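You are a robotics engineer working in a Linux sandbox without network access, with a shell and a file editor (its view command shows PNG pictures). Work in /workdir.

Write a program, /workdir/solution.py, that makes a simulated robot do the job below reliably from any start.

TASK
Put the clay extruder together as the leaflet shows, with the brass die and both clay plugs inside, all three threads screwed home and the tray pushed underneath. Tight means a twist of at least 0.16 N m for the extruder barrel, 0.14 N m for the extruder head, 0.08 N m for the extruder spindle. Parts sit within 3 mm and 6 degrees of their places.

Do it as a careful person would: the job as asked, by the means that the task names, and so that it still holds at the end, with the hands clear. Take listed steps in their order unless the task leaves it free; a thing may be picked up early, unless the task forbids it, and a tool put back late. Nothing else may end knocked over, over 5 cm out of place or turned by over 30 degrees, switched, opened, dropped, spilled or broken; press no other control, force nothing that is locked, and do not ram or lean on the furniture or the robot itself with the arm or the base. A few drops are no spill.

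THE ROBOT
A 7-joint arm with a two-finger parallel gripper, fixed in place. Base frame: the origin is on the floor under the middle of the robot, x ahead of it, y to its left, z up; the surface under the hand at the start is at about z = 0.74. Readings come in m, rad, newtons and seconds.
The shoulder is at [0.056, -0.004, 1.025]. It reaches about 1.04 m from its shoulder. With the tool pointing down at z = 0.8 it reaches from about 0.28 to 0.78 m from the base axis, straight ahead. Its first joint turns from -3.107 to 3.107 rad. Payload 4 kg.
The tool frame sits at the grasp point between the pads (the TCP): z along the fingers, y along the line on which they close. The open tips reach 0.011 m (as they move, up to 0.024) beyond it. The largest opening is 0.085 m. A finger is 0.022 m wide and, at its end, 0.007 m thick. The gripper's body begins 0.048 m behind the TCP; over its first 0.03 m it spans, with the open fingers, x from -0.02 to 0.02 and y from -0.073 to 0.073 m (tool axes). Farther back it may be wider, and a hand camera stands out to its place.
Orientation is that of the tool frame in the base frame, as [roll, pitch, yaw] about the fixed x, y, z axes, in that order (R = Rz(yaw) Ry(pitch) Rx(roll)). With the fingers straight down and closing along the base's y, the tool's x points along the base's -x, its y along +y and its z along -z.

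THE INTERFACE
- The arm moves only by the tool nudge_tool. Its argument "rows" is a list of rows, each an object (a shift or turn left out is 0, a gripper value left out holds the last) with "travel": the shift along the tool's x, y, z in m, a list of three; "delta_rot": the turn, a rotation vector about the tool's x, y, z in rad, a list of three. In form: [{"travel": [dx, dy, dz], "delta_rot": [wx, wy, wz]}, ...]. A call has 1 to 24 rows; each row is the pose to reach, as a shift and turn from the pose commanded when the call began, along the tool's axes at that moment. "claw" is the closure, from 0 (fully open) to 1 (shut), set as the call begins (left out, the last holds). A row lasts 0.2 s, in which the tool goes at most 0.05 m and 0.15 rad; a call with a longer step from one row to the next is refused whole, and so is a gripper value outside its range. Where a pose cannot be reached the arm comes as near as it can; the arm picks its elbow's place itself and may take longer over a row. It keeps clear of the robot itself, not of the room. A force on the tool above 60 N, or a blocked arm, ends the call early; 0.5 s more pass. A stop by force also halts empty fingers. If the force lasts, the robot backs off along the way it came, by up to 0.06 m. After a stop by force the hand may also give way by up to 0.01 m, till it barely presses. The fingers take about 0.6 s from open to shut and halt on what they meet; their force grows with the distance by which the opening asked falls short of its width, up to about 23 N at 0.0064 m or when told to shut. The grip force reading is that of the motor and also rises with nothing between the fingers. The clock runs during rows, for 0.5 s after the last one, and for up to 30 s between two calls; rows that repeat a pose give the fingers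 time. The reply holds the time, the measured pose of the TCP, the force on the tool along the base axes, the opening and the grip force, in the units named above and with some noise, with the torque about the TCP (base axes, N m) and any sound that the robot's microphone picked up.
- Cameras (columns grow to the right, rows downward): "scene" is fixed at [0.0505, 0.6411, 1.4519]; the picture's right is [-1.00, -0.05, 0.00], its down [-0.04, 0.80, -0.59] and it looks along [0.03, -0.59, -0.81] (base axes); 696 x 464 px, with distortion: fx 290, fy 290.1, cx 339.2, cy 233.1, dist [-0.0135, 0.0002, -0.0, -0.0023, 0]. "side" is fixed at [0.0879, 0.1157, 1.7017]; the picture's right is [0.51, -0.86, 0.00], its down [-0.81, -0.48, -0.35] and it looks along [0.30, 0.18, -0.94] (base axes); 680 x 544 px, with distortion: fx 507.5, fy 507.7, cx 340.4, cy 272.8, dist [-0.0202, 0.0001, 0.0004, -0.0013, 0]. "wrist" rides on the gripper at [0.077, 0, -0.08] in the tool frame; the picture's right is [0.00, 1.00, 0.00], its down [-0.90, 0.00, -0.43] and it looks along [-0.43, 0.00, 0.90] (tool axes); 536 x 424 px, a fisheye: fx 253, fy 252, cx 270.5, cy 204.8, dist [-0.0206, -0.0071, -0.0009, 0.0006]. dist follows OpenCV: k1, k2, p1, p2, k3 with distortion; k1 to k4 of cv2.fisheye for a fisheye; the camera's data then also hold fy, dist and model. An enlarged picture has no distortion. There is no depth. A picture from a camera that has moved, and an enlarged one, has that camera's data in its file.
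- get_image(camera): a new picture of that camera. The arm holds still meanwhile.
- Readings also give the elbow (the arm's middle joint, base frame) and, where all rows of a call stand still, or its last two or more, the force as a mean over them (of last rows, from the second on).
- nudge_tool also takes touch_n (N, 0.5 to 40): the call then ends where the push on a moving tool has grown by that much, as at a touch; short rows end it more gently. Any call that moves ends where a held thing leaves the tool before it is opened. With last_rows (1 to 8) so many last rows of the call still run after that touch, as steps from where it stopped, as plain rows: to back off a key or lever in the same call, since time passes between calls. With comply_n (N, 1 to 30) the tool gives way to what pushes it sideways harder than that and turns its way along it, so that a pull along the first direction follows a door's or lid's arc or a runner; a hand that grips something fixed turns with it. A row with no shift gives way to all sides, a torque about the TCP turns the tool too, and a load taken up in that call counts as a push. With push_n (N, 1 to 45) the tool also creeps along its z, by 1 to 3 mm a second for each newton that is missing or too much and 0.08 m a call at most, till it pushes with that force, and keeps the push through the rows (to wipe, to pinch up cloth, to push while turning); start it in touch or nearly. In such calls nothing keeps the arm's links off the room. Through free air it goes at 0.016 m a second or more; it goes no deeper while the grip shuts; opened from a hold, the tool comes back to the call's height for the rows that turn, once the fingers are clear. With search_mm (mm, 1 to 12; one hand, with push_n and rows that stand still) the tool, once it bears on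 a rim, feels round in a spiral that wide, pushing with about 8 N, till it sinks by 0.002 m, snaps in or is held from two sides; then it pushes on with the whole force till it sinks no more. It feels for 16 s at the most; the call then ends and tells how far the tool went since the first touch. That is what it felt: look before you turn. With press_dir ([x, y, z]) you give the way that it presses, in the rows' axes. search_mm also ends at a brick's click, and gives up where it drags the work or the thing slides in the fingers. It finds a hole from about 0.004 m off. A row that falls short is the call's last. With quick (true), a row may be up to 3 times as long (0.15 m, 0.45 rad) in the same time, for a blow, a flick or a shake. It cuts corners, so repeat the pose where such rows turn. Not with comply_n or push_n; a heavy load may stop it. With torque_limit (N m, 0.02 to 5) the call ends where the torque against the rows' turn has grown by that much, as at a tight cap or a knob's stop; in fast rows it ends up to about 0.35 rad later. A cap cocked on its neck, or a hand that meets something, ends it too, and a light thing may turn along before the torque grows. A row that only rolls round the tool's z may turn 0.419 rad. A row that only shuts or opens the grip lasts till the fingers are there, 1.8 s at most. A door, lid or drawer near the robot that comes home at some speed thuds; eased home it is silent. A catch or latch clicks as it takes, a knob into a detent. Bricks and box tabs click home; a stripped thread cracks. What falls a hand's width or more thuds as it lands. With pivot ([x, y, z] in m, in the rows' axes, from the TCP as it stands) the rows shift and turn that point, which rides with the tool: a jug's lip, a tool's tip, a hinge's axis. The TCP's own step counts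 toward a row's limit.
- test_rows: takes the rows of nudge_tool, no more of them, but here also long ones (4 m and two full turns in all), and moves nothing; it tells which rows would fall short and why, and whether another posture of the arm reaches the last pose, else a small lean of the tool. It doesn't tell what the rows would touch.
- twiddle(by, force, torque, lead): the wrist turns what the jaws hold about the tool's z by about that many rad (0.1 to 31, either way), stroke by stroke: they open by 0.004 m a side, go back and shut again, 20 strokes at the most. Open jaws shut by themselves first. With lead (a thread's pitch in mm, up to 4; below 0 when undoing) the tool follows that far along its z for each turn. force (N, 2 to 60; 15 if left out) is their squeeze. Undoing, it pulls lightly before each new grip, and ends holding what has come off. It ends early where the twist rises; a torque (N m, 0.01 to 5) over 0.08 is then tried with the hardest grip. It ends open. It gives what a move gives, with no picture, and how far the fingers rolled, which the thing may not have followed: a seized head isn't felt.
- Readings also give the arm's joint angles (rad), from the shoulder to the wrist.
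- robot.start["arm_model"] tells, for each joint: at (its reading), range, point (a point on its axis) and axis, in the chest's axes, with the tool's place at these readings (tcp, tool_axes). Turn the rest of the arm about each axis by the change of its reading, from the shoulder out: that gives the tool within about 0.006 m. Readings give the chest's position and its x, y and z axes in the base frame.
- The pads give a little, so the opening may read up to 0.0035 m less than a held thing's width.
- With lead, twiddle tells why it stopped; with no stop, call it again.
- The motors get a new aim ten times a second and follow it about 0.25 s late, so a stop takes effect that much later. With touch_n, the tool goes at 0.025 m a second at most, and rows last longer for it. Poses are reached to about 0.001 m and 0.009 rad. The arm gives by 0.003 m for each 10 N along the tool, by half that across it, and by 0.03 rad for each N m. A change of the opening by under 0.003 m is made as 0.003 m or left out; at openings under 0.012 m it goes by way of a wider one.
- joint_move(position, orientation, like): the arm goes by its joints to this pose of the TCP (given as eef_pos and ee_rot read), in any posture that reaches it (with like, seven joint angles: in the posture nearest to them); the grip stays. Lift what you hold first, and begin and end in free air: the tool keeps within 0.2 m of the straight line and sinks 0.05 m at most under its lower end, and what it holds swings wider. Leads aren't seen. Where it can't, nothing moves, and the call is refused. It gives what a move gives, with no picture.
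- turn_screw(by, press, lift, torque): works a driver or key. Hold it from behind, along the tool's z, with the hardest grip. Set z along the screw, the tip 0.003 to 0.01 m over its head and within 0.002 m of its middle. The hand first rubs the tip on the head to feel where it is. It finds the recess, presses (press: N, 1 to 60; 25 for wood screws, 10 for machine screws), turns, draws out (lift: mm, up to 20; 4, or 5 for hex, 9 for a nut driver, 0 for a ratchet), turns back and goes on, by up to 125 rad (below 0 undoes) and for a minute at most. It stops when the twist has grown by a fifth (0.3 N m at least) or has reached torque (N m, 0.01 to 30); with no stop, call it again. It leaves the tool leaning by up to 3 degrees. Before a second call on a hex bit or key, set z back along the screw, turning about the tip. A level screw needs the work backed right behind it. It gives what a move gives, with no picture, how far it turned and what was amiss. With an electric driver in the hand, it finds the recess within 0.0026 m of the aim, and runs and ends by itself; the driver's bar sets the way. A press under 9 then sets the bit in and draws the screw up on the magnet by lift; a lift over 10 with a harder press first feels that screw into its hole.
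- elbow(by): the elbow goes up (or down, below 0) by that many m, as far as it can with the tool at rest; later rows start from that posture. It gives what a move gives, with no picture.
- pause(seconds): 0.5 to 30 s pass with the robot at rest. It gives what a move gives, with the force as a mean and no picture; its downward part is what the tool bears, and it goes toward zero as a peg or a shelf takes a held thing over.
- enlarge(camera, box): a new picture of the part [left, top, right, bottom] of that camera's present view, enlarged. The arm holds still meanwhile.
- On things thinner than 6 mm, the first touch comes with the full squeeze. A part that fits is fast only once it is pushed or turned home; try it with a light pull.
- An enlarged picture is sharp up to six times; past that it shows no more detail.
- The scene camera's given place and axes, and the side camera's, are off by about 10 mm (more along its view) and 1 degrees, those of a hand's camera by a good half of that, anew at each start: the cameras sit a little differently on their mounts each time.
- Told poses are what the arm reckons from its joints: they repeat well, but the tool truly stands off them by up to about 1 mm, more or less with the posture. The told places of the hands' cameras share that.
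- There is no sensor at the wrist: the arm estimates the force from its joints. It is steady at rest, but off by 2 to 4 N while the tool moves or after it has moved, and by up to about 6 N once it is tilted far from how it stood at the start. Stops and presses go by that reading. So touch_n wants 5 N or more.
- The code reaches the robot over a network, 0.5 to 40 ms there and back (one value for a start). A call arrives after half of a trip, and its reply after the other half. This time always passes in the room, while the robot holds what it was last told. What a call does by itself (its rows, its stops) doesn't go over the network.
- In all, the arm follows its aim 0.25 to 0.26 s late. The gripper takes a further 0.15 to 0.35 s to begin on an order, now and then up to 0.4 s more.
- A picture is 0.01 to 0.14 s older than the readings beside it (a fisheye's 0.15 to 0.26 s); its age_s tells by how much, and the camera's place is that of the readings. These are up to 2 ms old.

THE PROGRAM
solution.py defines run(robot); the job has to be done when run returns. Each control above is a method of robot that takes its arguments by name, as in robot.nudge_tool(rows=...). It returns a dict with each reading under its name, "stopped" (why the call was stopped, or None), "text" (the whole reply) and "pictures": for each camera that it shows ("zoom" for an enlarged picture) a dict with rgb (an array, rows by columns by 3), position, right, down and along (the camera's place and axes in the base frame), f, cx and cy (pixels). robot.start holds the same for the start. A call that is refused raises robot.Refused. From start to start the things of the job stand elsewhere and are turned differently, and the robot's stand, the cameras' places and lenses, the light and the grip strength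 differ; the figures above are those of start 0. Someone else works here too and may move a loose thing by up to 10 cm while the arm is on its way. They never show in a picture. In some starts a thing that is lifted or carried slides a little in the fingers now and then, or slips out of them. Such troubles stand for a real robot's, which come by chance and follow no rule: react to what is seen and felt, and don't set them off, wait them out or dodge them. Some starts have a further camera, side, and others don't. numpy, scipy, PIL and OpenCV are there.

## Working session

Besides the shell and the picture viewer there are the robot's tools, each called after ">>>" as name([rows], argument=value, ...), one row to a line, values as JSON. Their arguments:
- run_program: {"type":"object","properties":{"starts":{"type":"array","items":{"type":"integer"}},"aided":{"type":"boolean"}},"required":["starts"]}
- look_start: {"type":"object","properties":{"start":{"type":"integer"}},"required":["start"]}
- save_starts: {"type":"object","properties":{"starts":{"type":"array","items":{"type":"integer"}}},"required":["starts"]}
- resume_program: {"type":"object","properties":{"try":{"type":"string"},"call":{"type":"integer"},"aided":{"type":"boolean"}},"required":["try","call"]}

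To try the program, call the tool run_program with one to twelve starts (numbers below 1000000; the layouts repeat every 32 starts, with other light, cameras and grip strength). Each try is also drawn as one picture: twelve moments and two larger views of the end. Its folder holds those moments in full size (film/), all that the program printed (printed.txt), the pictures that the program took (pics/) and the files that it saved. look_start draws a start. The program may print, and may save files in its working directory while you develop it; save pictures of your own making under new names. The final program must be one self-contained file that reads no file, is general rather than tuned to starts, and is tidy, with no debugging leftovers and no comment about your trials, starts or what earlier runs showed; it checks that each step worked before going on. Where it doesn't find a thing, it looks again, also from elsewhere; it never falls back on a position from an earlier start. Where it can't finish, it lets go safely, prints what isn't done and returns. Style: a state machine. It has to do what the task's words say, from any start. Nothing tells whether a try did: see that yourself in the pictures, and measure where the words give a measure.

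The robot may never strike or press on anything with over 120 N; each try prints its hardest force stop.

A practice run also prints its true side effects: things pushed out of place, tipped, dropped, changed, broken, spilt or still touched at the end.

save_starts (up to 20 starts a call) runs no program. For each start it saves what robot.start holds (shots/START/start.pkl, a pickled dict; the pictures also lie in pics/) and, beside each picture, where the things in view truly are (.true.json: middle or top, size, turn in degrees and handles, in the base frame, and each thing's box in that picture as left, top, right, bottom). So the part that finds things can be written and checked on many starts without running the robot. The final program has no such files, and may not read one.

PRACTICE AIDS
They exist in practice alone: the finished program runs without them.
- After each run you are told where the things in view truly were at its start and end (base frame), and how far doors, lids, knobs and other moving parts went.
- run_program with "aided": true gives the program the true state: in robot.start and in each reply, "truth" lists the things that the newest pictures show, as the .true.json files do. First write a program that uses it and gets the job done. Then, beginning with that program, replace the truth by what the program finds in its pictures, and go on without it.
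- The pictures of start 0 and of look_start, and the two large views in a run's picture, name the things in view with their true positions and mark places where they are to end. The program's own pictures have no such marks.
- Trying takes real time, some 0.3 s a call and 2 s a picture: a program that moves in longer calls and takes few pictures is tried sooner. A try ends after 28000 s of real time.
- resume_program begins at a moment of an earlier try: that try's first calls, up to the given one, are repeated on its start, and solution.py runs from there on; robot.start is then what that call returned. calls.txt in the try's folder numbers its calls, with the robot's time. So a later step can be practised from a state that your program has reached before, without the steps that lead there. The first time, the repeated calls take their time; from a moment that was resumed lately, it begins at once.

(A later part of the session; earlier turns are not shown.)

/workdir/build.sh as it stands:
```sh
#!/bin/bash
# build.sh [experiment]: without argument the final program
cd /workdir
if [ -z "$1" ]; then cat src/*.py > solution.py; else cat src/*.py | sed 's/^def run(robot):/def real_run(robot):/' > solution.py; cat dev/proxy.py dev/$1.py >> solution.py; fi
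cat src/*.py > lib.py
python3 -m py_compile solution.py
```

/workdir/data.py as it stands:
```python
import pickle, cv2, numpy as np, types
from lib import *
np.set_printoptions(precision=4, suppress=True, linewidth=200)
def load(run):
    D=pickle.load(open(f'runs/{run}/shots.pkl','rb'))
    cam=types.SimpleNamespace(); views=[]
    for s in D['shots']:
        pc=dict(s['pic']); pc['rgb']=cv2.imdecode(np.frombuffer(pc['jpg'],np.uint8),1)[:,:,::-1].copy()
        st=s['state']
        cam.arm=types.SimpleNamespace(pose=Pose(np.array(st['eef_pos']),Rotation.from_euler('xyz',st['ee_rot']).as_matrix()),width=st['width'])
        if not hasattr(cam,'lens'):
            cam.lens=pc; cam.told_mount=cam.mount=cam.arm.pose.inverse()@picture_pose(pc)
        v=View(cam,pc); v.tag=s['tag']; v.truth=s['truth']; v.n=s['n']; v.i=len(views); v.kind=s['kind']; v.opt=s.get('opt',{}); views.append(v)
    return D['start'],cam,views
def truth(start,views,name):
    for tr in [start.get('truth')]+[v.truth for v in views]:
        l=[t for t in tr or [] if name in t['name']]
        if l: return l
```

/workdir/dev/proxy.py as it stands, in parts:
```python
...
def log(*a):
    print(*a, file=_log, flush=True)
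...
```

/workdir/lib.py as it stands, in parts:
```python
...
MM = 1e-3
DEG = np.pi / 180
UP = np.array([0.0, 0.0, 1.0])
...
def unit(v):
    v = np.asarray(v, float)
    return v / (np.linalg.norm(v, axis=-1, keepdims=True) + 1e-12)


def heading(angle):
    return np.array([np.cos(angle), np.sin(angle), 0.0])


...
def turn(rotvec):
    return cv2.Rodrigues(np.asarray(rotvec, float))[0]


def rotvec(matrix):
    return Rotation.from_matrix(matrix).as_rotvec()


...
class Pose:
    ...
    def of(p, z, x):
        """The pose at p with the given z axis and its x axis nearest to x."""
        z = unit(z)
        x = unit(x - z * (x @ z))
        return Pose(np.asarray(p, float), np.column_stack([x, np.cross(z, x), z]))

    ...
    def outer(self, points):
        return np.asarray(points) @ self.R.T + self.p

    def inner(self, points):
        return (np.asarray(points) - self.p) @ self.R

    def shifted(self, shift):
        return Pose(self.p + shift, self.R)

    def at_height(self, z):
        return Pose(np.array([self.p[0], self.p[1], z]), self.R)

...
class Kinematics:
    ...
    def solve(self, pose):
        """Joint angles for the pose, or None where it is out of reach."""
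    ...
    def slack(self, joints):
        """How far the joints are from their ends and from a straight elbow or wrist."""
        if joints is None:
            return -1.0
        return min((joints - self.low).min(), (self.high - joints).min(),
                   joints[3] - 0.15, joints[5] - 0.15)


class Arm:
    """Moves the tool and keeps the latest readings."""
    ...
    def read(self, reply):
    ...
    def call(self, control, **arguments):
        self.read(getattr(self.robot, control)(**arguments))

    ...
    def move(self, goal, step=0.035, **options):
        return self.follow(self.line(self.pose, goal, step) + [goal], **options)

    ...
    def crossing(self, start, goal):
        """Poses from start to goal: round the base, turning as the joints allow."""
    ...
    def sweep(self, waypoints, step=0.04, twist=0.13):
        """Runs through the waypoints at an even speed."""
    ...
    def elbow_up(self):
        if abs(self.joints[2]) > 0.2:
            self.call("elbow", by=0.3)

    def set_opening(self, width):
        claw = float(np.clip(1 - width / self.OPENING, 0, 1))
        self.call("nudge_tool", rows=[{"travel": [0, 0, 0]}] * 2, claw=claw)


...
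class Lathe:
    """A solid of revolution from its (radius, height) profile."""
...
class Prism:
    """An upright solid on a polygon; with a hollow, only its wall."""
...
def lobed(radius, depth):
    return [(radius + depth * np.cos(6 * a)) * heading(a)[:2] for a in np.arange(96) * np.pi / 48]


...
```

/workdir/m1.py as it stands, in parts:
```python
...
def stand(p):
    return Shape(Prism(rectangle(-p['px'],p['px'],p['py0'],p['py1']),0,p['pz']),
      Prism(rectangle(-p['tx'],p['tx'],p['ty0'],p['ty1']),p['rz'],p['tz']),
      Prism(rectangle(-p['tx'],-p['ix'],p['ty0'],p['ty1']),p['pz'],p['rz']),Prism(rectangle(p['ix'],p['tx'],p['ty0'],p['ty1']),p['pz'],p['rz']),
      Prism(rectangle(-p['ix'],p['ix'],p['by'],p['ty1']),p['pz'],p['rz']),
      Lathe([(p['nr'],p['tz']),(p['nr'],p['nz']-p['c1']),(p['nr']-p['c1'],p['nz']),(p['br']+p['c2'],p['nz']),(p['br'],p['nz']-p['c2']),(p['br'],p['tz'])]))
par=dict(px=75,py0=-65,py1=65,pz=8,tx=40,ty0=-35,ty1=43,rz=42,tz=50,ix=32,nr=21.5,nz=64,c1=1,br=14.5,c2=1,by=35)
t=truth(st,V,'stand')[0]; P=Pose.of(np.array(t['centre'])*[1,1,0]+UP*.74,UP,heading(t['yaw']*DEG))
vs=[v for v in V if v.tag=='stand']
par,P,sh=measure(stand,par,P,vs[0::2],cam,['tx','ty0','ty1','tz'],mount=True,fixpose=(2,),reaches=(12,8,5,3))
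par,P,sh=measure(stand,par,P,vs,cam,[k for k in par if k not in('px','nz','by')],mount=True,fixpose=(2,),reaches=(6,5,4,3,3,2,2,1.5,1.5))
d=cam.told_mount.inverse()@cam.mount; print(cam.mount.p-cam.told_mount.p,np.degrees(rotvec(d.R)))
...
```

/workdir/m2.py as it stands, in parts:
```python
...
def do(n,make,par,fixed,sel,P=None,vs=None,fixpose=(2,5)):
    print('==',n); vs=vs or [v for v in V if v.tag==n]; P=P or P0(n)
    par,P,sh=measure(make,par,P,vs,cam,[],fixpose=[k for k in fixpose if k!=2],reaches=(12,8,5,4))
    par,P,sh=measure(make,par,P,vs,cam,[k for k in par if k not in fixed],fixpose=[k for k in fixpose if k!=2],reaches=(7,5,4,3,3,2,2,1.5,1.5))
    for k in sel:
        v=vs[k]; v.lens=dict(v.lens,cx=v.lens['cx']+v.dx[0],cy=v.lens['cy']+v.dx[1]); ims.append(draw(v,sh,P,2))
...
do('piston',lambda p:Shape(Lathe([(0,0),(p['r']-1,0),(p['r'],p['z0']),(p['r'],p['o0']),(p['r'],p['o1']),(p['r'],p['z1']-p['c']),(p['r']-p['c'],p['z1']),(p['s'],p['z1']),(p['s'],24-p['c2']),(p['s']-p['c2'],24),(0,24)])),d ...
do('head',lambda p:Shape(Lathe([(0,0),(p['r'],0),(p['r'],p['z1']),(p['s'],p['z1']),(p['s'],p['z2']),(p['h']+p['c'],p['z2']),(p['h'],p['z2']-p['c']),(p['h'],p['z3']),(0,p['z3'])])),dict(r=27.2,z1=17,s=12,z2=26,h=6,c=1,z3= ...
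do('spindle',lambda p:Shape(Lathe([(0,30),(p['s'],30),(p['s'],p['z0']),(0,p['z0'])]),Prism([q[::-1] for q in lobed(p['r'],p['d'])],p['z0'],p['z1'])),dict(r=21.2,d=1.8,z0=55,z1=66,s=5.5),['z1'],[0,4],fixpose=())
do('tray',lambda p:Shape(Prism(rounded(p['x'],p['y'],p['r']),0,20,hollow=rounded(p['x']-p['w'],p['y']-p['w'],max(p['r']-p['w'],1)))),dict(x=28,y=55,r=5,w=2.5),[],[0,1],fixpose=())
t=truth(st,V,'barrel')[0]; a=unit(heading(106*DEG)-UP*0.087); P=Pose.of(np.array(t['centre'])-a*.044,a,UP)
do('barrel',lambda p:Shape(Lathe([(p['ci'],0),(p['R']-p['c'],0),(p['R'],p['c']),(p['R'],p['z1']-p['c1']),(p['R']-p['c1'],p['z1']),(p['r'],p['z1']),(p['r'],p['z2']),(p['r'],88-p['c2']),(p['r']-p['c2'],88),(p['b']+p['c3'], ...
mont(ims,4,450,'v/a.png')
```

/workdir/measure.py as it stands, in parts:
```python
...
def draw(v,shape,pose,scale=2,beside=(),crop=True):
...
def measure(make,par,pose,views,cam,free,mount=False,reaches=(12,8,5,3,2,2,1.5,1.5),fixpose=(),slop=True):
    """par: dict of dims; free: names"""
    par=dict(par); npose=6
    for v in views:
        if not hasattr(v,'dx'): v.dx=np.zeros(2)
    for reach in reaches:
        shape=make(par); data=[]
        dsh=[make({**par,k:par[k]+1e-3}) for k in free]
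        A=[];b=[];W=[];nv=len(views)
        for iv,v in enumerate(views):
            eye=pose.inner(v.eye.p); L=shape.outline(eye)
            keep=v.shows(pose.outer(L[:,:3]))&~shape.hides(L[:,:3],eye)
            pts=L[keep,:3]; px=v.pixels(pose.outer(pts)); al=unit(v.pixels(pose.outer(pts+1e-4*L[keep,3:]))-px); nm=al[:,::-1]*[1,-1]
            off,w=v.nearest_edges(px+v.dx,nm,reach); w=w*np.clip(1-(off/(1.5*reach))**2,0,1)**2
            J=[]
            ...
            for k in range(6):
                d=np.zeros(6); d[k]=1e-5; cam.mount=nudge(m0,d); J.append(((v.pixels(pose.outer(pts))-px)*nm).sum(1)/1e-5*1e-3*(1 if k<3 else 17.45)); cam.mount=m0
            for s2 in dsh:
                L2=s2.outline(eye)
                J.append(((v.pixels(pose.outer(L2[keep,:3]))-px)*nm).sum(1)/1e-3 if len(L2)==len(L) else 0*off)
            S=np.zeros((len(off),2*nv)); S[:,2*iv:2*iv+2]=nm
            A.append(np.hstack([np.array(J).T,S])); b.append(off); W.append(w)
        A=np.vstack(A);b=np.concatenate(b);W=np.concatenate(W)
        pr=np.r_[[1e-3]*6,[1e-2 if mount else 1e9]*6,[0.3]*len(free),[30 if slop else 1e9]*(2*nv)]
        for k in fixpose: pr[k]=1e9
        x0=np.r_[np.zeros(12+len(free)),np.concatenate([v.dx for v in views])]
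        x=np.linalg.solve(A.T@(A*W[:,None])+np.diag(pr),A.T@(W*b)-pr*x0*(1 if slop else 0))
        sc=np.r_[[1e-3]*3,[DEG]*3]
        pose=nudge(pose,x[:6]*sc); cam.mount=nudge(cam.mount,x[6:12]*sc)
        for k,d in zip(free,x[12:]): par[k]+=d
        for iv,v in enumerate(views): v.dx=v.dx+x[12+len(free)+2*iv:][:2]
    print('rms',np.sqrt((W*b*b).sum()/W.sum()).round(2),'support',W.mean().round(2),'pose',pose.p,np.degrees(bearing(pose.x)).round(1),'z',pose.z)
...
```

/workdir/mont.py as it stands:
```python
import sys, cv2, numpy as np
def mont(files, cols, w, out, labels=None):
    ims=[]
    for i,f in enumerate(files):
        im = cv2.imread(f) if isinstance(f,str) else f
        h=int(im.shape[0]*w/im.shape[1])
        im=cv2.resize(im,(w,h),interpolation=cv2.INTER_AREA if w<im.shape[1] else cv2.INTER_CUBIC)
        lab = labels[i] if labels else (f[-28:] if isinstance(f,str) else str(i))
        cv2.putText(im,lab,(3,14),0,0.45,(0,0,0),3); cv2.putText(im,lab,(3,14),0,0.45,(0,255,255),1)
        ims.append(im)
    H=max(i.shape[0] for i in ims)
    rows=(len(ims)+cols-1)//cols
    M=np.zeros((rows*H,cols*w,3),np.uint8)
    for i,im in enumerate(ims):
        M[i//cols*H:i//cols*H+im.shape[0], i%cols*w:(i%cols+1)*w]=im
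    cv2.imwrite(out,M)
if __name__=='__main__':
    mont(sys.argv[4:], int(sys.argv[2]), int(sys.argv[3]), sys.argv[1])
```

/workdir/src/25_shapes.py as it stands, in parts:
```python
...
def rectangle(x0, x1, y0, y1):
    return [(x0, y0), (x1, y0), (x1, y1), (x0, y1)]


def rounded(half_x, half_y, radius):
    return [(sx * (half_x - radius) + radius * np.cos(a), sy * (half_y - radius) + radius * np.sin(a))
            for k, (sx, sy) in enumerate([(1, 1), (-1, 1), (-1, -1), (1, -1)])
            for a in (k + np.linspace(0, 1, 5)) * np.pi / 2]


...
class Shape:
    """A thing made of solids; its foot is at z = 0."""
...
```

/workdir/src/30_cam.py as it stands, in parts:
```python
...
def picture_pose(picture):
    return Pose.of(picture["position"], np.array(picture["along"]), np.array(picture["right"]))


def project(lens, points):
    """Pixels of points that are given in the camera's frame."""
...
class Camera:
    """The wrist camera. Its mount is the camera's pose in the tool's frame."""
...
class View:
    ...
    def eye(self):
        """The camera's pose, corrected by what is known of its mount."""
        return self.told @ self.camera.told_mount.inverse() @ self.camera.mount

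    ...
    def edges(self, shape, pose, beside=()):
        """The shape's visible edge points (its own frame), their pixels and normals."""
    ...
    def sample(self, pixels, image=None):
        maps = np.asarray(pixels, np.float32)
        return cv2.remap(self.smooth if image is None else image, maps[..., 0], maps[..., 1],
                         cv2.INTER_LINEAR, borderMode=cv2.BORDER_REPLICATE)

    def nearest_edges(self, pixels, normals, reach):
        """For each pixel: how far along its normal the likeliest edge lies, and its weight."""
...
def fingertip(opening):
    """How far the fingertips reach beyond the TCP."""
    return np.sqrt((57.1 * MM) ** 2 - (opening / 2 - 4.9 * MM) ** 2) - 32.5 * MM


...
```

View /workdir/v/a.png

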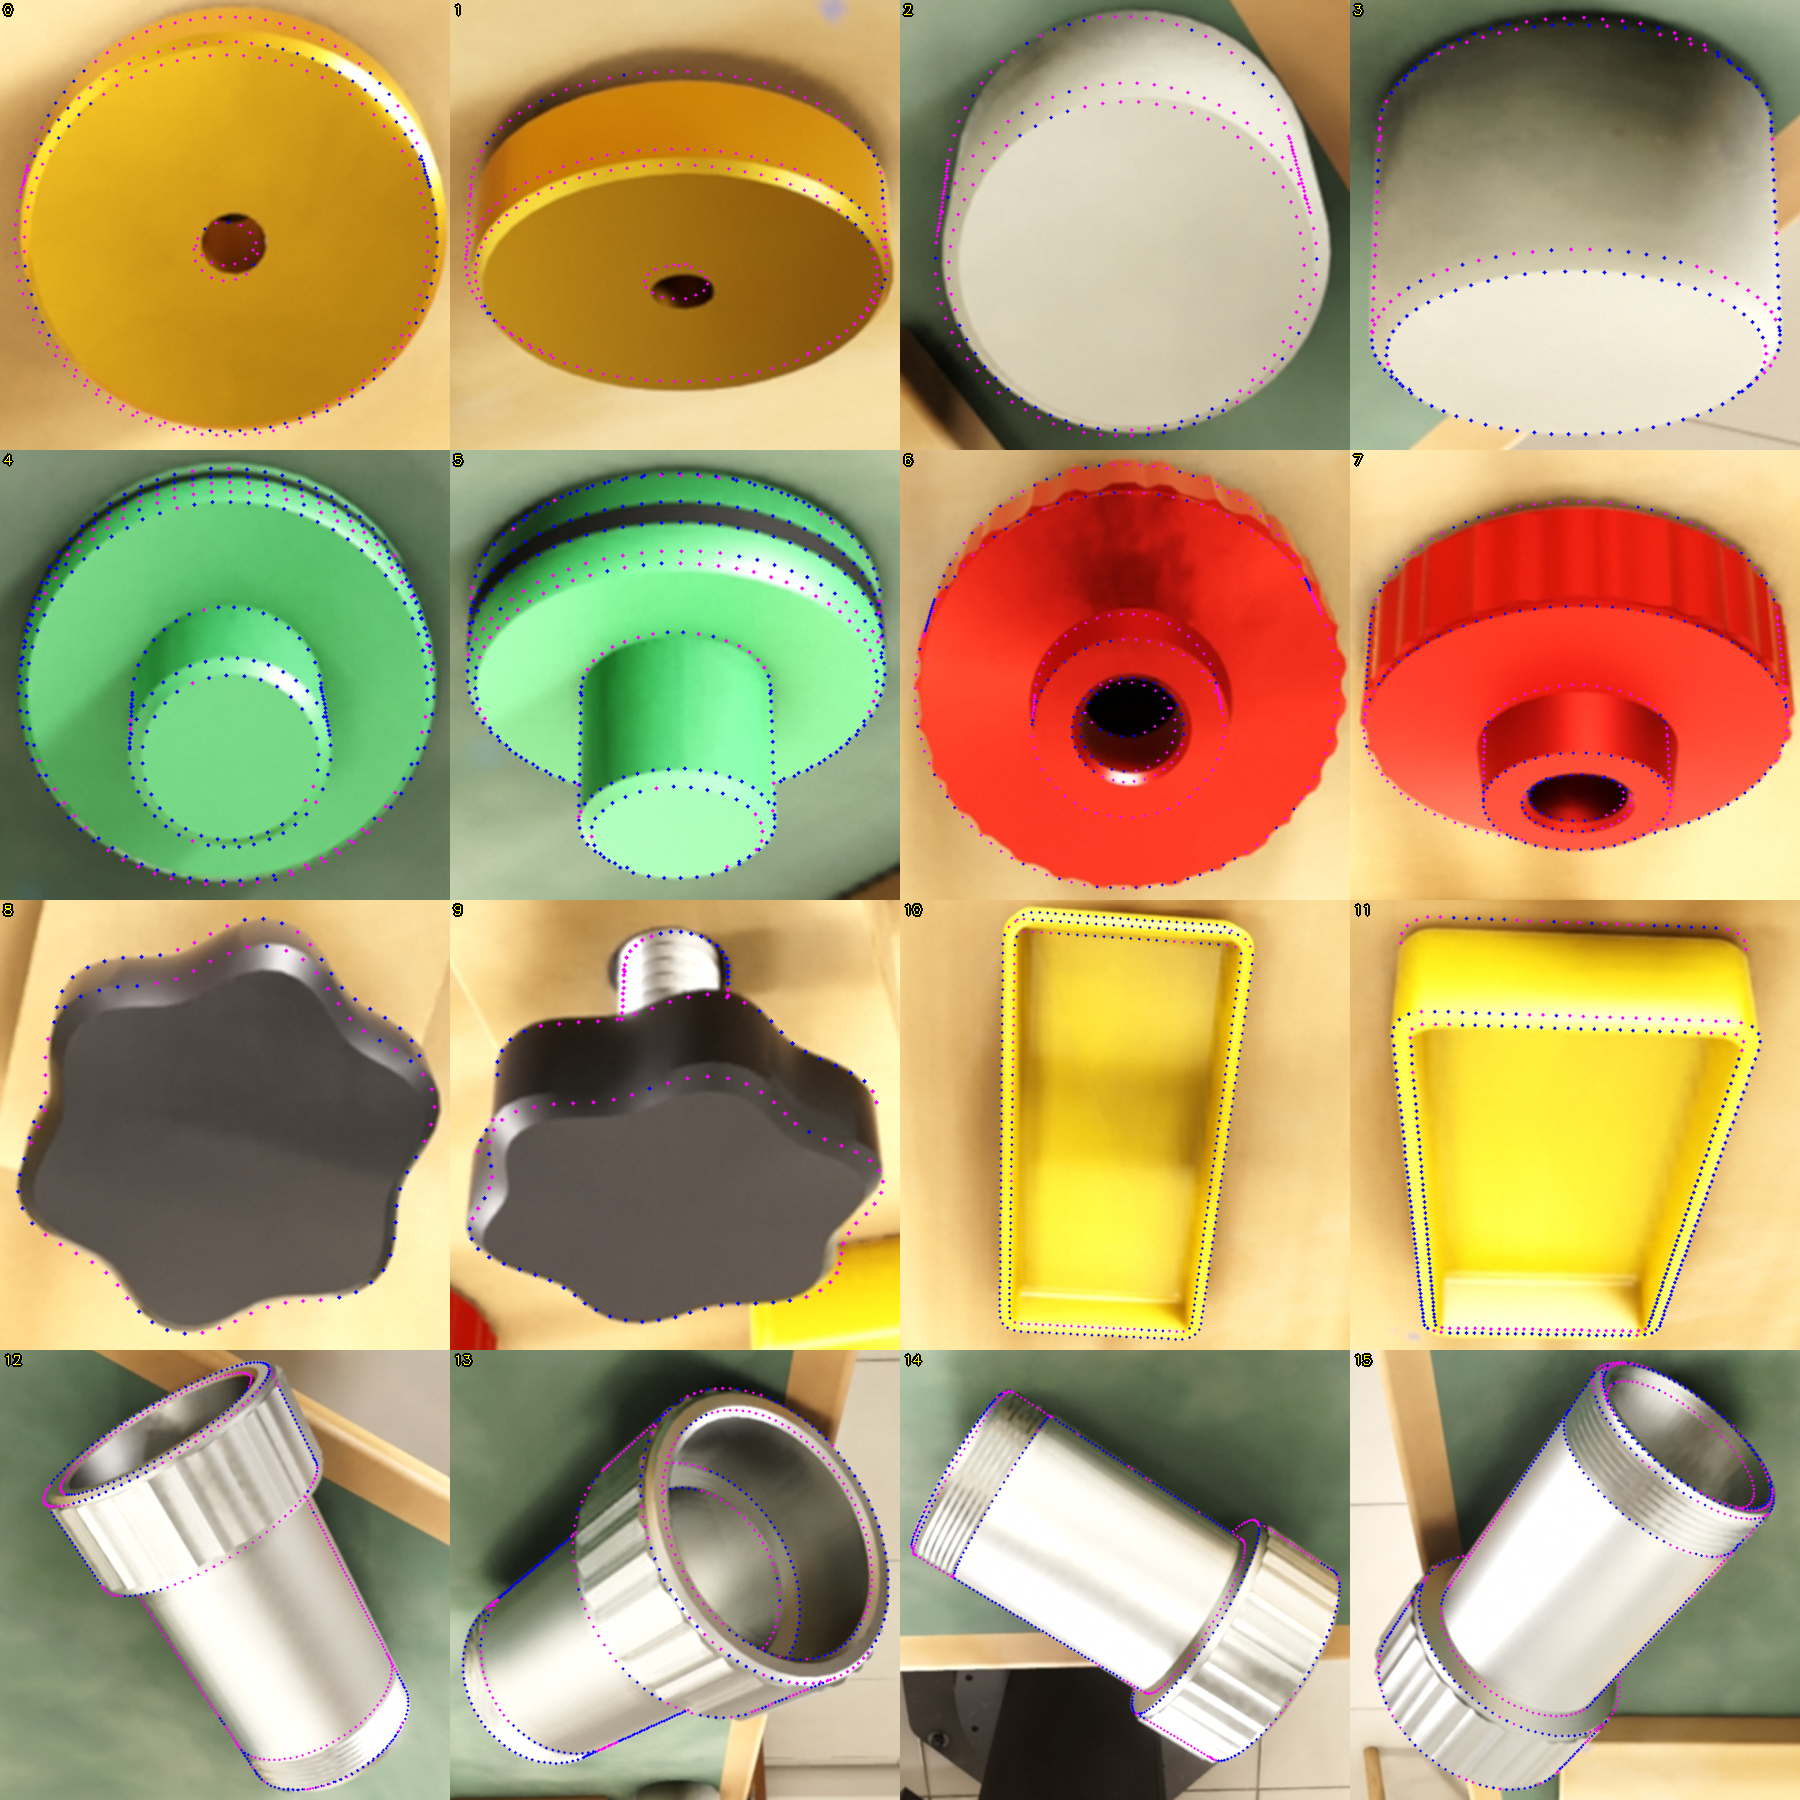

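```bash
cd /workdir; python3 - <<'EOF'
s=open('measure.py').read()
s=s.replace("    for reach in reaches:\n","""    sh=make(par)
    for v in views:
        pts,px,nm=v.edges(sh,pose); g=np.stack(np.meshgrid(np.arange(-12,12.1,1),np.arange(-12,12.1,1)),-1).reshape(-1,1,2)
        q=px[None]+g; sl=np.linalg.norm(v.sample(q+nm*.5)-v.sample(q-nm*.5),axis=2); v.dx=g[np.argmax((sl/(sl+10)).sum(1)),0]
    for reach in reaches:
""").replace("[30 if slop","[1 if slop")
open('measure.py','w').write(s)
s=open('m2.py').read()
s=s.replace("reaches=(12,8,5,4))","reaches=(5,4,3) if n!='barrel' else (12,8,5,4))").replace("reaches=(7,5,4,3,3,2,2,1.5,1.5)","reaches=(4,3,3,2,2,2,1.5,1.5,1.5)")
s=s.replace("dict(r=27.2,z1=17,s=12,","dict(r=27.3,z1=16,s=12.5,").replace("s=7.5)","s=8)").replace("z1=24,r=22","z1=23,r=22").replace("ci=23.5","ci=22.5").replace("b=18,c3=1","b=18.3,c3=1.2")
s=s.replace("Lathe([(p['ci'],0),","Lathe([(p['ci']+p['c4'],0),").replace("(p['ci'],20),(p['ci'],0)]","(p['ci'],20),(p['ci'],p['c4']),(p['ci']+p['c4'],0)]").replace("dict(ci=","dict(c4=1.5,ci=")
s=s.replace("Prism([q[::-1] for q in lobed(p['r'],p['d'])],p['z0'],p['z1'])),dict(r=21.2,d=1.8,z0=55,z1=66,s=5.5),['z1']","Prism([q[::-1] for q in lobed(p['r'],p['d'])],p['z0'],p['z1']),Prism([q[::-1] for q in lobed(p['r2'],p['d'])],p['z1'],67)),dict(r=21.2,r2=20,d=1.8,z0=55,z1=65.8,s=6),[]")
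open('m2.py','w').write(s)
s=open('m1.py').read()
s=s.replace("par=dict(px=75,py0=-65,py1=65,pz=8,tx=40,ty0=-35,ty1=43,rz=42,tz=50,ix=32,nr=21.5,nz=64,c1=1,br=14.5,c2=1,by=35)","par=dict(px=75,py0=-65,py1=65,pz=10,tx=41.5,ty0=-34.5,ty1=40.5,rz=42,tz=52,ix=31.5,nr=22,nz=64,c1=1,br=15,c2=1.2,by=32)")
s=s.replace("reaches=(12,8,5,3)","reaches=(6,5,3)").replace("reaches=(6,5,4,3,3,2,2,1.5,1.5)","reaches=(3,3,2,2,1.5,1.5)")
s=s[:s.index('mont(')]
open('m1.py','w').write(s)
EOF
python3 m1.py | tail -4; python3 m2.py | awk 'NR%7==1||NR%7==5||NR%7==6||NR%7==0'
```

```text
rms 0.53 support 0.7 pose [0.4276 0.3984 0.74  ] -47.2 z [0.0012 0.0019 1.    ]
{'px': 75.0, 'py0': -64.93, 'py1': 65.31, 'pz': 9.96, 'tx': 40.63, 'ty0': -33.86, 'ty1': 39.8, 'rz': 42.2, 'tz': 51.96, 'ix': 30.9, 'nr': 22.0, 'nz': 64.0, 'c1': 0.98, 'br': 14.91, 'c2': 1.05, 'by': 32.0}
dx [ 0.4 -0.3  2.   2.2 -0.4  2.3 -0.6  7.3  0.4 -0.8  1.4 -1.6  0.7 -2.1  2.  -2.9  0.9 -0.8  3.7 -1.9 -1.  -0.9 -1.4 -0.9 -2.  -1.5 -6.1 -3.5]
[-0.0046 -0.0015 -0.0015] [0.2033 0.0955 0.2494]
== brass
rms 0.45 support 0.79 pose [0.1547 0.5252 0.7525] 173.0 z [-0.0001  0.0024  1.    ]
{'z0': 4.41, 'r': 20.44, 'c': 1.04, 'c2': 1.02, 'h': 3.04}
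dx [ 2.9 -2.8  1.8  5.9 -3.4 -4.1  2.2 -4.3 -4.6 -0.2]
== plug
rms 0.38 support 0.71 pose [0.1714 0.3644 0.7409] 15.0 z [-0.0001 -0.0009  1.    ]
{'z0': 1.73, 'r': 17.0, 'c': 1.7, 'c2': 1.51}
dx [ 4.3 -1.7 -2.6 -4.3 -0.1 -3.  -1.5  3.5]
== piston
rms 0.45 support 0.75 pose [0.3349 0.4689 0.7405] 149.0 z [0.0002 0.0008 1.    ]
{'z0': 1.18, 'r': 17.58, 'o0': 3.89, 'o1': 6.0, 'z1': 10.06, 'c': 0.8, 'c2': 1.01, 's': 8.0}
dx [-0.7 -0.7  0.7  3.4  0.5 -1.2 -2.  -5.3]
== head
rms 0.76 support 0.41 pose [0.5322 0.096  0.7527] -53.0 z [0.0027 0.0047 1.    ]
{'r': 27.29, 'z1': 15.86, 's': 12.11, 'z2': 26.0, 'h': 6.0, 'c': 1.21, 'z3': 13.66}
dx [ 0.3 -0.6  0.2 -1.5 -2.4 -2.1  0.7 -3.2 -4.  -0.7]
== spindle
rms 0.58 support 0.49 pose [0.5282 0.2376 0.7519] -47.5 z [ 0.0037 -0.0026  1.    ]
{'r': 21.09, 'r2': 19.33, 'd': 1.72, 'z0': 55.03, 'z1': 64.96, 's': 6.0}
dx [ 3.5  1.7 -0.6 -0.  -1.8  0.6  2.9 -0.3 -2.  -2.6]
== tray
rms 0.57 support 0.69 pose [0.6455 0.1683 0.7523] -47.5 z [ 0.0014 -0.0007  1.    ]
{'x': 27.85, 'y': 54.65, 'r': 5.45, 'w': 2.63}
dx [ 1.2 -3.6 -0.9  1.4 -0.1 -3.5 -0.8  0.1 -3.  -3. ]
== barrel
rms 0.67 support 0.44 pose [0.3198 0.1968 0.7708] 100.5 z [-0.2125  0.972  -0.1004]
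{'c4': 1.35, 'ci': 22.68, 'R': 26.88, 'c': 0.62, 'c1': 0.6, 'z1': 22.51, 'r': 22.0, 'z2': 76.34, 'c2': 1.16, 'b': 18.25, 'c3': 2.11}
dx [ 3.6  0.9 -4.1 -0.2 -3.8  4.2 -0.9 -1.5]
```

View /workdir/v/a.png

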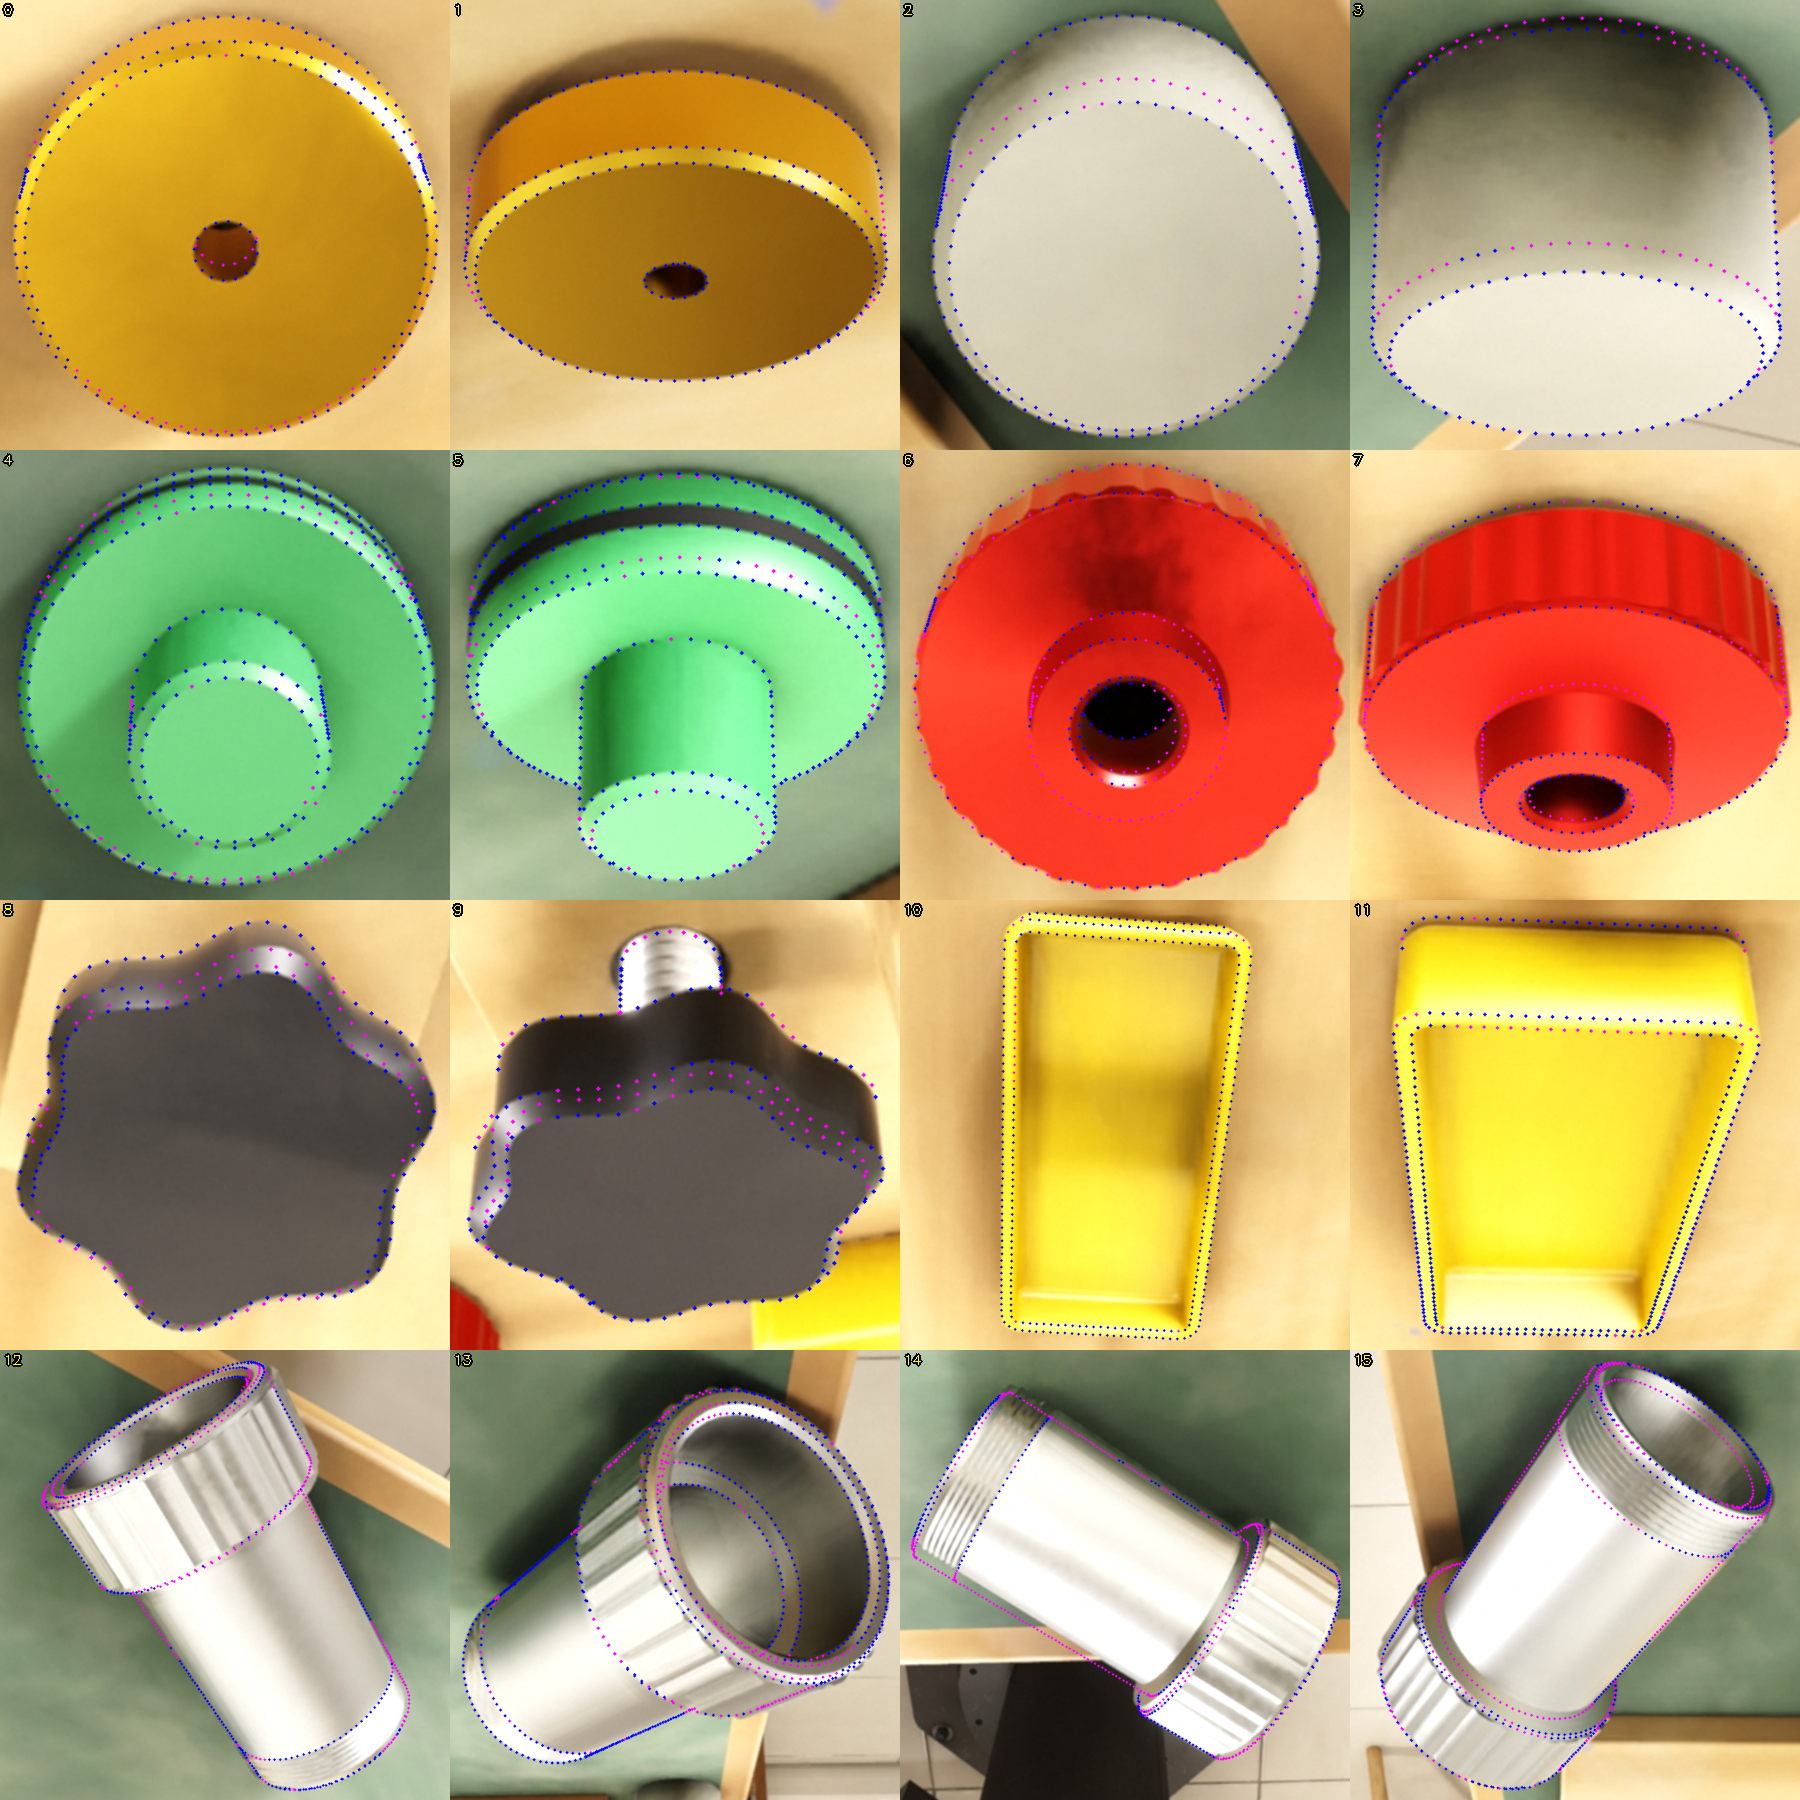

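```bash
cd /workdir
cat >> src/25_shapes.py <<'EOF'


NECK_TOP = 64 * MM
PLATE_TOP = 10 * MM
BOARD_TOP = 12 * MM
STAND = Shape(
    Prism(rectangle(-75, 75, -65, 65), 0, 10),
    Prism(rectangle(-41, -31, -34, 40), 10, 42),
    Prism(rectangle(31, 41, -34, 40), 10, 42),
    Prism(rectangle(-31, 31, 32, 40), 10, 42),
    Prism(rectangle(-41, 41, -34, 40), 42, 52),
    Lathe([(22, 52), (22, 63), (21, 64), (16, 64), (15, 63), (15, 52)]))
DIE = Shape(Lathe([(3, 0), (14.5, 0), (14.5, 4.2), (20.5, 4.2), (20.5, 13), (19.5, 14), (3, 14)]))
BARREL = Shape(Lathe([(24, 0), (26.3, 0), (27.1, 0.8), (27.1, 22), (26.3, 22.7), (22, 22.7),
                      (22, 76.4), (22, 87), (21, 88), (19.8, 88), (18.3, 86.5), (18.3, 20),
                      (22.6, 20), (22.6, 1.4)]))
PLUG = Shape(Lathe([(0, 0), (15.5, 0), (17, 1.6), (17, 21.4), (15.5, 23), (0, 23)]))
PISTON = Shape(Lathe([(0, 0), (16.5, 0), (17.55, 1.1), (17.55, 4), (17.55, 6), (17.55, 9.1),
                      (16.7, 10), (8, 10), (8, 23), (7, 24), (0, 24)]))
HEAD = Shape(Lathe([(22.6, 0), (27.2, 0), (27.2, 16), (12.4, 16), (12.4, 26), (7.3, 26),
                    (6.2, 25), (6.2, 12), (22.6, 12)]))
SPINDLE = Shape(Lathe([(0, 0), (5, 0), (6, 1), (6, 55), (0, 55)]),
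                Prism(lobed(21.1, 1.75), 55, 65), Prism(lobed(19.4, 1.75), 65, 67))
TRAY = Shape(Prism(rounded(28, 55, 5.5), 0, 20, hollow=rounded(25.4, 52.4, 3)))
EOF
cat > src/35_fit.py <<'EOF'


# ---------------------------------------------------------------- fitting shapes to edges

@dataclass
class Fit:
    pose: Pose
    support: float      # the share of the shape's visible edges that the picture shows
    merit: float


def spread(shift, tilt, frame=np.eye(3)):
    """Stiffness of a prior that lets a pose go by these shifts (mm) and turns (degrees)."""
    both = np.kron(np.eye(2), frame)
    return both @ np.diag(1 / np.r_[np.array(shift) * MM, np.array(tilt) * DEG] ** 2) @ both.T


def grid(reach, first=(1, 0, 0), second=(0, 1, 0)):
    """Shifts in a plane, up to the reach."""
    steps = np.linspace(-reach, reach, 2 * min(round(reach / (0.8 * MM)), 20) + 1)
    u, v = (a.reshape(-1, 1) for a in np.meshgrid(steps, steps))
    return (u * first + v * second)[(u * u + v * v).ravel() <= 1.05 * reach ** 2]


def nudged(pose, change, centre):
    R = turn(change[3:])
    return Pose(centre + R @ (pose.p - centre) + change[:3], R @ pose.R)


def edge_field(view, blur):
    """Per pixel, the doubled direction of the edge there, fading where there is none."""
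    gx, gy = (cv2.Sobel(view.smooth, cv2.CV_32F, *d, scale=1 / 8) for d in ((1, 0), (0, 1)))
    xx, xy, yy = (cv2.GaussianBlur((a * b).sum(2), (0, 0), 1.0)
                  for a, b in ((gx, gx), (gx, gy), (gy, gy)))
    return cv2.GaussianBlur(np.dstack([xx - yy, 2 * xy]) / (xx + yy + 16)[..., None], (0, 0), blur)


def search(shape, view, guesses, shifts, beside=()):
    """The guesses, each moved by the shift that suits it best, the likeliest first."""
    centre = guesses[0].outer(shape.middle)
    scale = view.lens["f"] / np.linalg.norm(centre - view.eye.p)
    lines = edge_field(view, max(0.7, 0.4 * scale * np.linalg.norm(shifts[0] - shifts[1 % len(shifts)])))
    ranked = []
    for guess in guesses:
        _, pixels, normals = view.edges(shape, guess, beside)
        if len(pixels) < 20:
            continue
        every = max(1, len(pixels) // 150)
        (nx, ny), centre = normals[::every].T, guess.outer(shape.middle)
        moves = view.pixels(centre + shifts) - view.pixels(centre)
        found = view.sample(pixels[None, ::every] + moves[:, None], lines)
        score = (found[..., 0] * (nx * nx - ny * ny) + found[..., 1] * 2 * nx * ny).mean(1)
        ranked.append((score.max(), guess.shifted(shifts[score.argmax()])))
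    return [pose for _, pose in sorted(ranked, key=lambda entry: -entry[0])]


def refine(shape, view, pose, prior, beside=(), anchor=None, reaches=(1.6, 1.1, 0.8, 0.55, 0.4, 0.3)):
    """Draws the shape's edges onto the picture's; the prior holds the pose to the anchor."""
    anchor = anchor or pose
    scale = view.lens["f"] / np.linalg.norm(pose.outer(shape.middle) - view.eye.p)
    for reach in np.maximum(np.array(reaches) * MM * scale, 1.2):
        points, pixels, normals = view.edges(shape, pose, beside)
        if len(points) < 20:
            return Fit(pose, 0.0, 0.0)
        centre = pose.outer(shape.middle)
        J = np.column_stack([
            ((view.pixels(nudged(pose, 1e-5 * d, centre).outer(points)) - pixels) * normals).sum(1)
            for d in np.eye(6)]) / 1e-5
        offset, weight = view.nearest_edges(pixels, normals, reach)
        drift = np.r_[centre - anchor.outer(shape.middle), rotvec(pose.R @ anchor.R.T)]
        change = np.zeros(6)
        for _ in range(3):
            trust = 0.15 * weight * np.clip(1 - ((offset - J @ change) / (1.6 * reach)) ** 2, 0, 1) ** 2
            change = np.linalg.solve(J.T @ (J * trust[:, None]) + prior,
                                     J.T @ (trust * offset) - prior @ drift)
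        pose = nudged(pose, change, centre)
    hits = weight * np.exp(-((offset - J @ change) / reach) ** 2)
    drift += change
    return Fit(pose, hits.mean(), hits.mean() - 0.004 * min(drift @ prior @ drift, 50))


def fit_shape(shape, view, guesses, shifts, prior, beside=(), tries=4):
    fits = [refine(shape, view, pose, prior, beside)
            for pose in search(shape, view, guesses, shifts, beside)[:tries]]
    best = max(fits, key=lambda fit: fit.merit, default=Fit(guesses[0], 0.0, 0.0))
    return best
EOF
./build.sh e3; cat > m3.py <<'EOF'
from measure import *
import time
st,cam,V=load('006_start0')
t=truth(st,V,'stand')[0]; P=Pose.of(np.array(t['centre'])*[1,1,0]+UP*.74,UP,heading(t['yaw']*DEG))
for m in (cam.told_mount,pickle.load(open('v/mount6.pkl','rb'))):
  cam.mount=m
  for v in [v for v in V if v.tag=='stand']:
    t0=time.time()
    f=fit_shape(STAND,v,[P@Pose(np.zeros(3),turn(UP*a*DEG)) for a in (-4,0,4)],grid(.015),spread([50,50,20],[3,3,10]))
    f=refine(STAND,v,f.pose,spread([50,50,20],[3,3,10]),reaches=(.8,.5,.3,.3))
    print(v.i,np.round((f.pose.p-P.p)*1000,2),np.round(np.degrees(rotvec(f.pose.R@P.R.T)),2),round(f.support,2),round(time.time()-t0,2))
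EOF
python3 m3.py
```

```text
4 [-3.28 -3.26 -1.13] [ 0.08 -0.38  0.03] 0.63 0.38
5 [-3.42 -3.02 -0.59] [ 0.09 -0.21 -0.  ] 0.78 0.25
6 [-2.26 -1.83 -2.27] [-0.2  -0.37 -0.28] 0.61 0.35
7 [-2.45 -0.58 -2.79] [ 0.05 -0.27 -0.08] 0.75 0.24
8 [ 1.73 -2.44 -1.56] [ 0.11 -0.   -0.05] 0.67 0.36
9 [ 1.88 -2.51 -1.2 ] [ 0.24 -0.03 -0.02] 0.78 0.24
10 [ 5.68 -6.5  -2.08] [-0.81 -1.24  2.06] 0.4 0.34
11 [-0.88 -1.76 -4.06] [ 0.24  0.04 -0.28] 0.77 0.23
12 [ 2.05  2.33 -2.1 ] [ 0.05  0.49 -0.07] 0.62 0.35
13 [ 2.45  2.54 -1.39] [ 0.07  0.34 -0.2 ] 0.86 0.22
14 [-3.33  2.95 -3.22] [-0.14  0.26 -0.15] 0.67 0.34
15 [-3.17  3.16 -2.96] [-0.22  0.25 -0.23] 0.79 0.24
16 [-5.49 -0.76 -1.81] [-0.12 -0.31 -0.04] 0.63 0.36
17 [-5.52 -0.68 -1.37] [-0.2  -0.21 -0.03] 0.8 0.25
4 [-1.46  0.22  0.1 ] [-0.07 -0.14 -0.16] 0.63 0.35
5 [-1.59  0.46  0.63] [-0.06  0.02 -0.19] 0.78 0.24
6 [-1.09  1.91  0.28] [0.51 0.03 0.24] 0.58 0.34
7 [-1.01  1.5   0.49] [-0.09  0.03 -0.12] 0.75 0.23
8 [-1.15  0.22 -0.28] [-0.16 -0.09 -0.23] 0.67 0.34
9 [-0.99  0.14  0.07] [-0.02 -0.12 -0.2 ] 0.78 0.23
10 [-1.51  0.1  -0.99] [-0.27 -0.14 -0.2 ] 0.64 0.33
11 [-1.74  0.32 -0.59] [-0.09  0.07 -0.3 ] 0.77 0.21
12 [-1.27 -0.4  -1.69] [-0.35  0.09 -0.2 ] 0.64 0.34
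13 [-0.84  0.43 -0.14] [ 0.1   0.07 -0.39] 0.86 0.23
14 [-1.87  0.31 -0.42] [ 0.19  0.25 -0.24] 0.66 0.35
15 [-1.7   0.51 -0.16] [ 0.1   0.23 -0.32] 0.78 0.22
16 [-1.59 -0.61 -0.54] [ 0.01 -0.05 -0.22] 0.63 0.36
17 [-1.61 -0.53 -0.09] [-0.07  0.04 -0.22] 0.8 0.25
```

```bash
cd /workdir; cat > dev/e4.py <<'EOF'
def experiment(px):
    arm=Arm(px); cam=Camera(arm); arm.elbow_up(); K=arm.kinematics
    sc=px.start['pictures']['side']; E=picture_pose(sc)
    def go(P,safe=0.95):
        q=K.solve(P); log('want',None if q is None else np.round(q,2),K.slack(q))
        h=max(safe,min(arm.pose.p[2],P.p[2]))
        a=arm.pose.at_height(max(h,arm.pose.p[2])); b=P.at_height(max(h,P.p[2]))
        arm.sweep([arm.pose]+arm.crossing(a,b)+[P])
    def shot():
        X=arm.pose.outer([0,0,-.09]); u,v=project(sc,E.inner(X)); h=0.17*sc['f']/np.linalg.norm(X-E.p)
        px.enlarge(camera='side',box=[int(u-h*1.25),int(v-h),int(u+h*1.25),int(v+h)])
    X=np.array([.68,.05,1.0]); d=unit(X-E.p); z=unit(heading(-.3)-d*(heading(-.3)@d))
    P=Pose.of(X,z,d); go(P)
    for w in (.085,.045,0.0):
        arm.set_opening(w); log(arm.width); shot()
    arm.set_opening(.045)
    go(P@Pose(np.zeros(3),turn(UP*np.pi/2))); shot()
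    P=Pose.of([.33,.33,.79],-UP,heading(.8)); go(P)
    for w in (.0853,.06,.041,.016,0):
        arm.set_opening(w); arm.move(P.at_height(.77)); log('tip model',fingertip(arm.width)*1000)
        arm.move(P.at_height(.74),step=.002,touch_n=6); arm.call('pause',seconds=.5)
        arm.move(P.at_height(.79))
EOF
./build.sh e4
```

```text
(no output)
```

>>> run_program(starts=[0])

```text
start 0: the program ran to its end; ended at 57 s after 40 calls; force stops 0; side effects: none; picture: runs/007_start0/film.png
truly, at the start (base frame, m): clay extruder stand middle [0.429, 0.398, 0.772], turned -47.0 degrees; brass twig die middle [0.156, 0.526, 0.759], turned 173.0 degrees; grey clay plug middle [0.172, 0.364, 0.751], turned 15.0 degrees; grey clay plug middle [0.188, 0.578, 0.763], turned 137.0 degrees; extruder piston middle [0.336, 0.469, 0.752], turned 149.0 degrees; yellow catch tray middle [0.647, 0.168, 0.762], turned -48.0 degrees; extruder barrel middle [0.311, 0.24, 0.766], turned 157.0 degrees; extruder head middle [0.533, 0.095, 0.765], turned -53.0 degrees; extruder spindle middle [0.53, 0.237, 0.785], turned -48.0 degrees; extruder ware board middle [0.577, 0.185, 0.761], turned -48.0 degrees
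truly, at the end (base frame, m): clay extruder stand middle [0.429, 0.398, 0.772], turned -47.0 degrees; brass twig die middle [0.156, 0.526, 0.759], turned 173.0 degrees; grey clay plug middle [0.172, 0.364, 0.751], turned 15.0 degrees; grey clay plug middle [0.188, 0.578, 0.763], turned 137.0 degrees; extruder piston middle [0.336, 0.469, 0.752], turned 149.0 degrees; yellow catch tray middle [0.648, 0.122, 0.762], turned -52.0 degrees; extruder barrel middle [0.321, 0.24, 0.766], turned 34.0 degrees; extruder head middle [0.529, 0.057, 0.765], turned -57.0 degrees; extruder spindle middle [0.537, 0.199, 0.785], turned 23.0 degrees; red star die middle [0.188, 0.454, 0.759], turned -43.0 degrees; die ware board middle [0.202, 0.593, 0.746], turned -43.0 degrees; extruder ware board middle [0.579, 0.144, 0.761], turned -52.0 degrees; blue ribbon die middle [0.064, 0.571, 0.759], turned -43.0 degrees; extruder leaflet middle [0.652, 0.612, 0.873], turned -41.0 degrees
```

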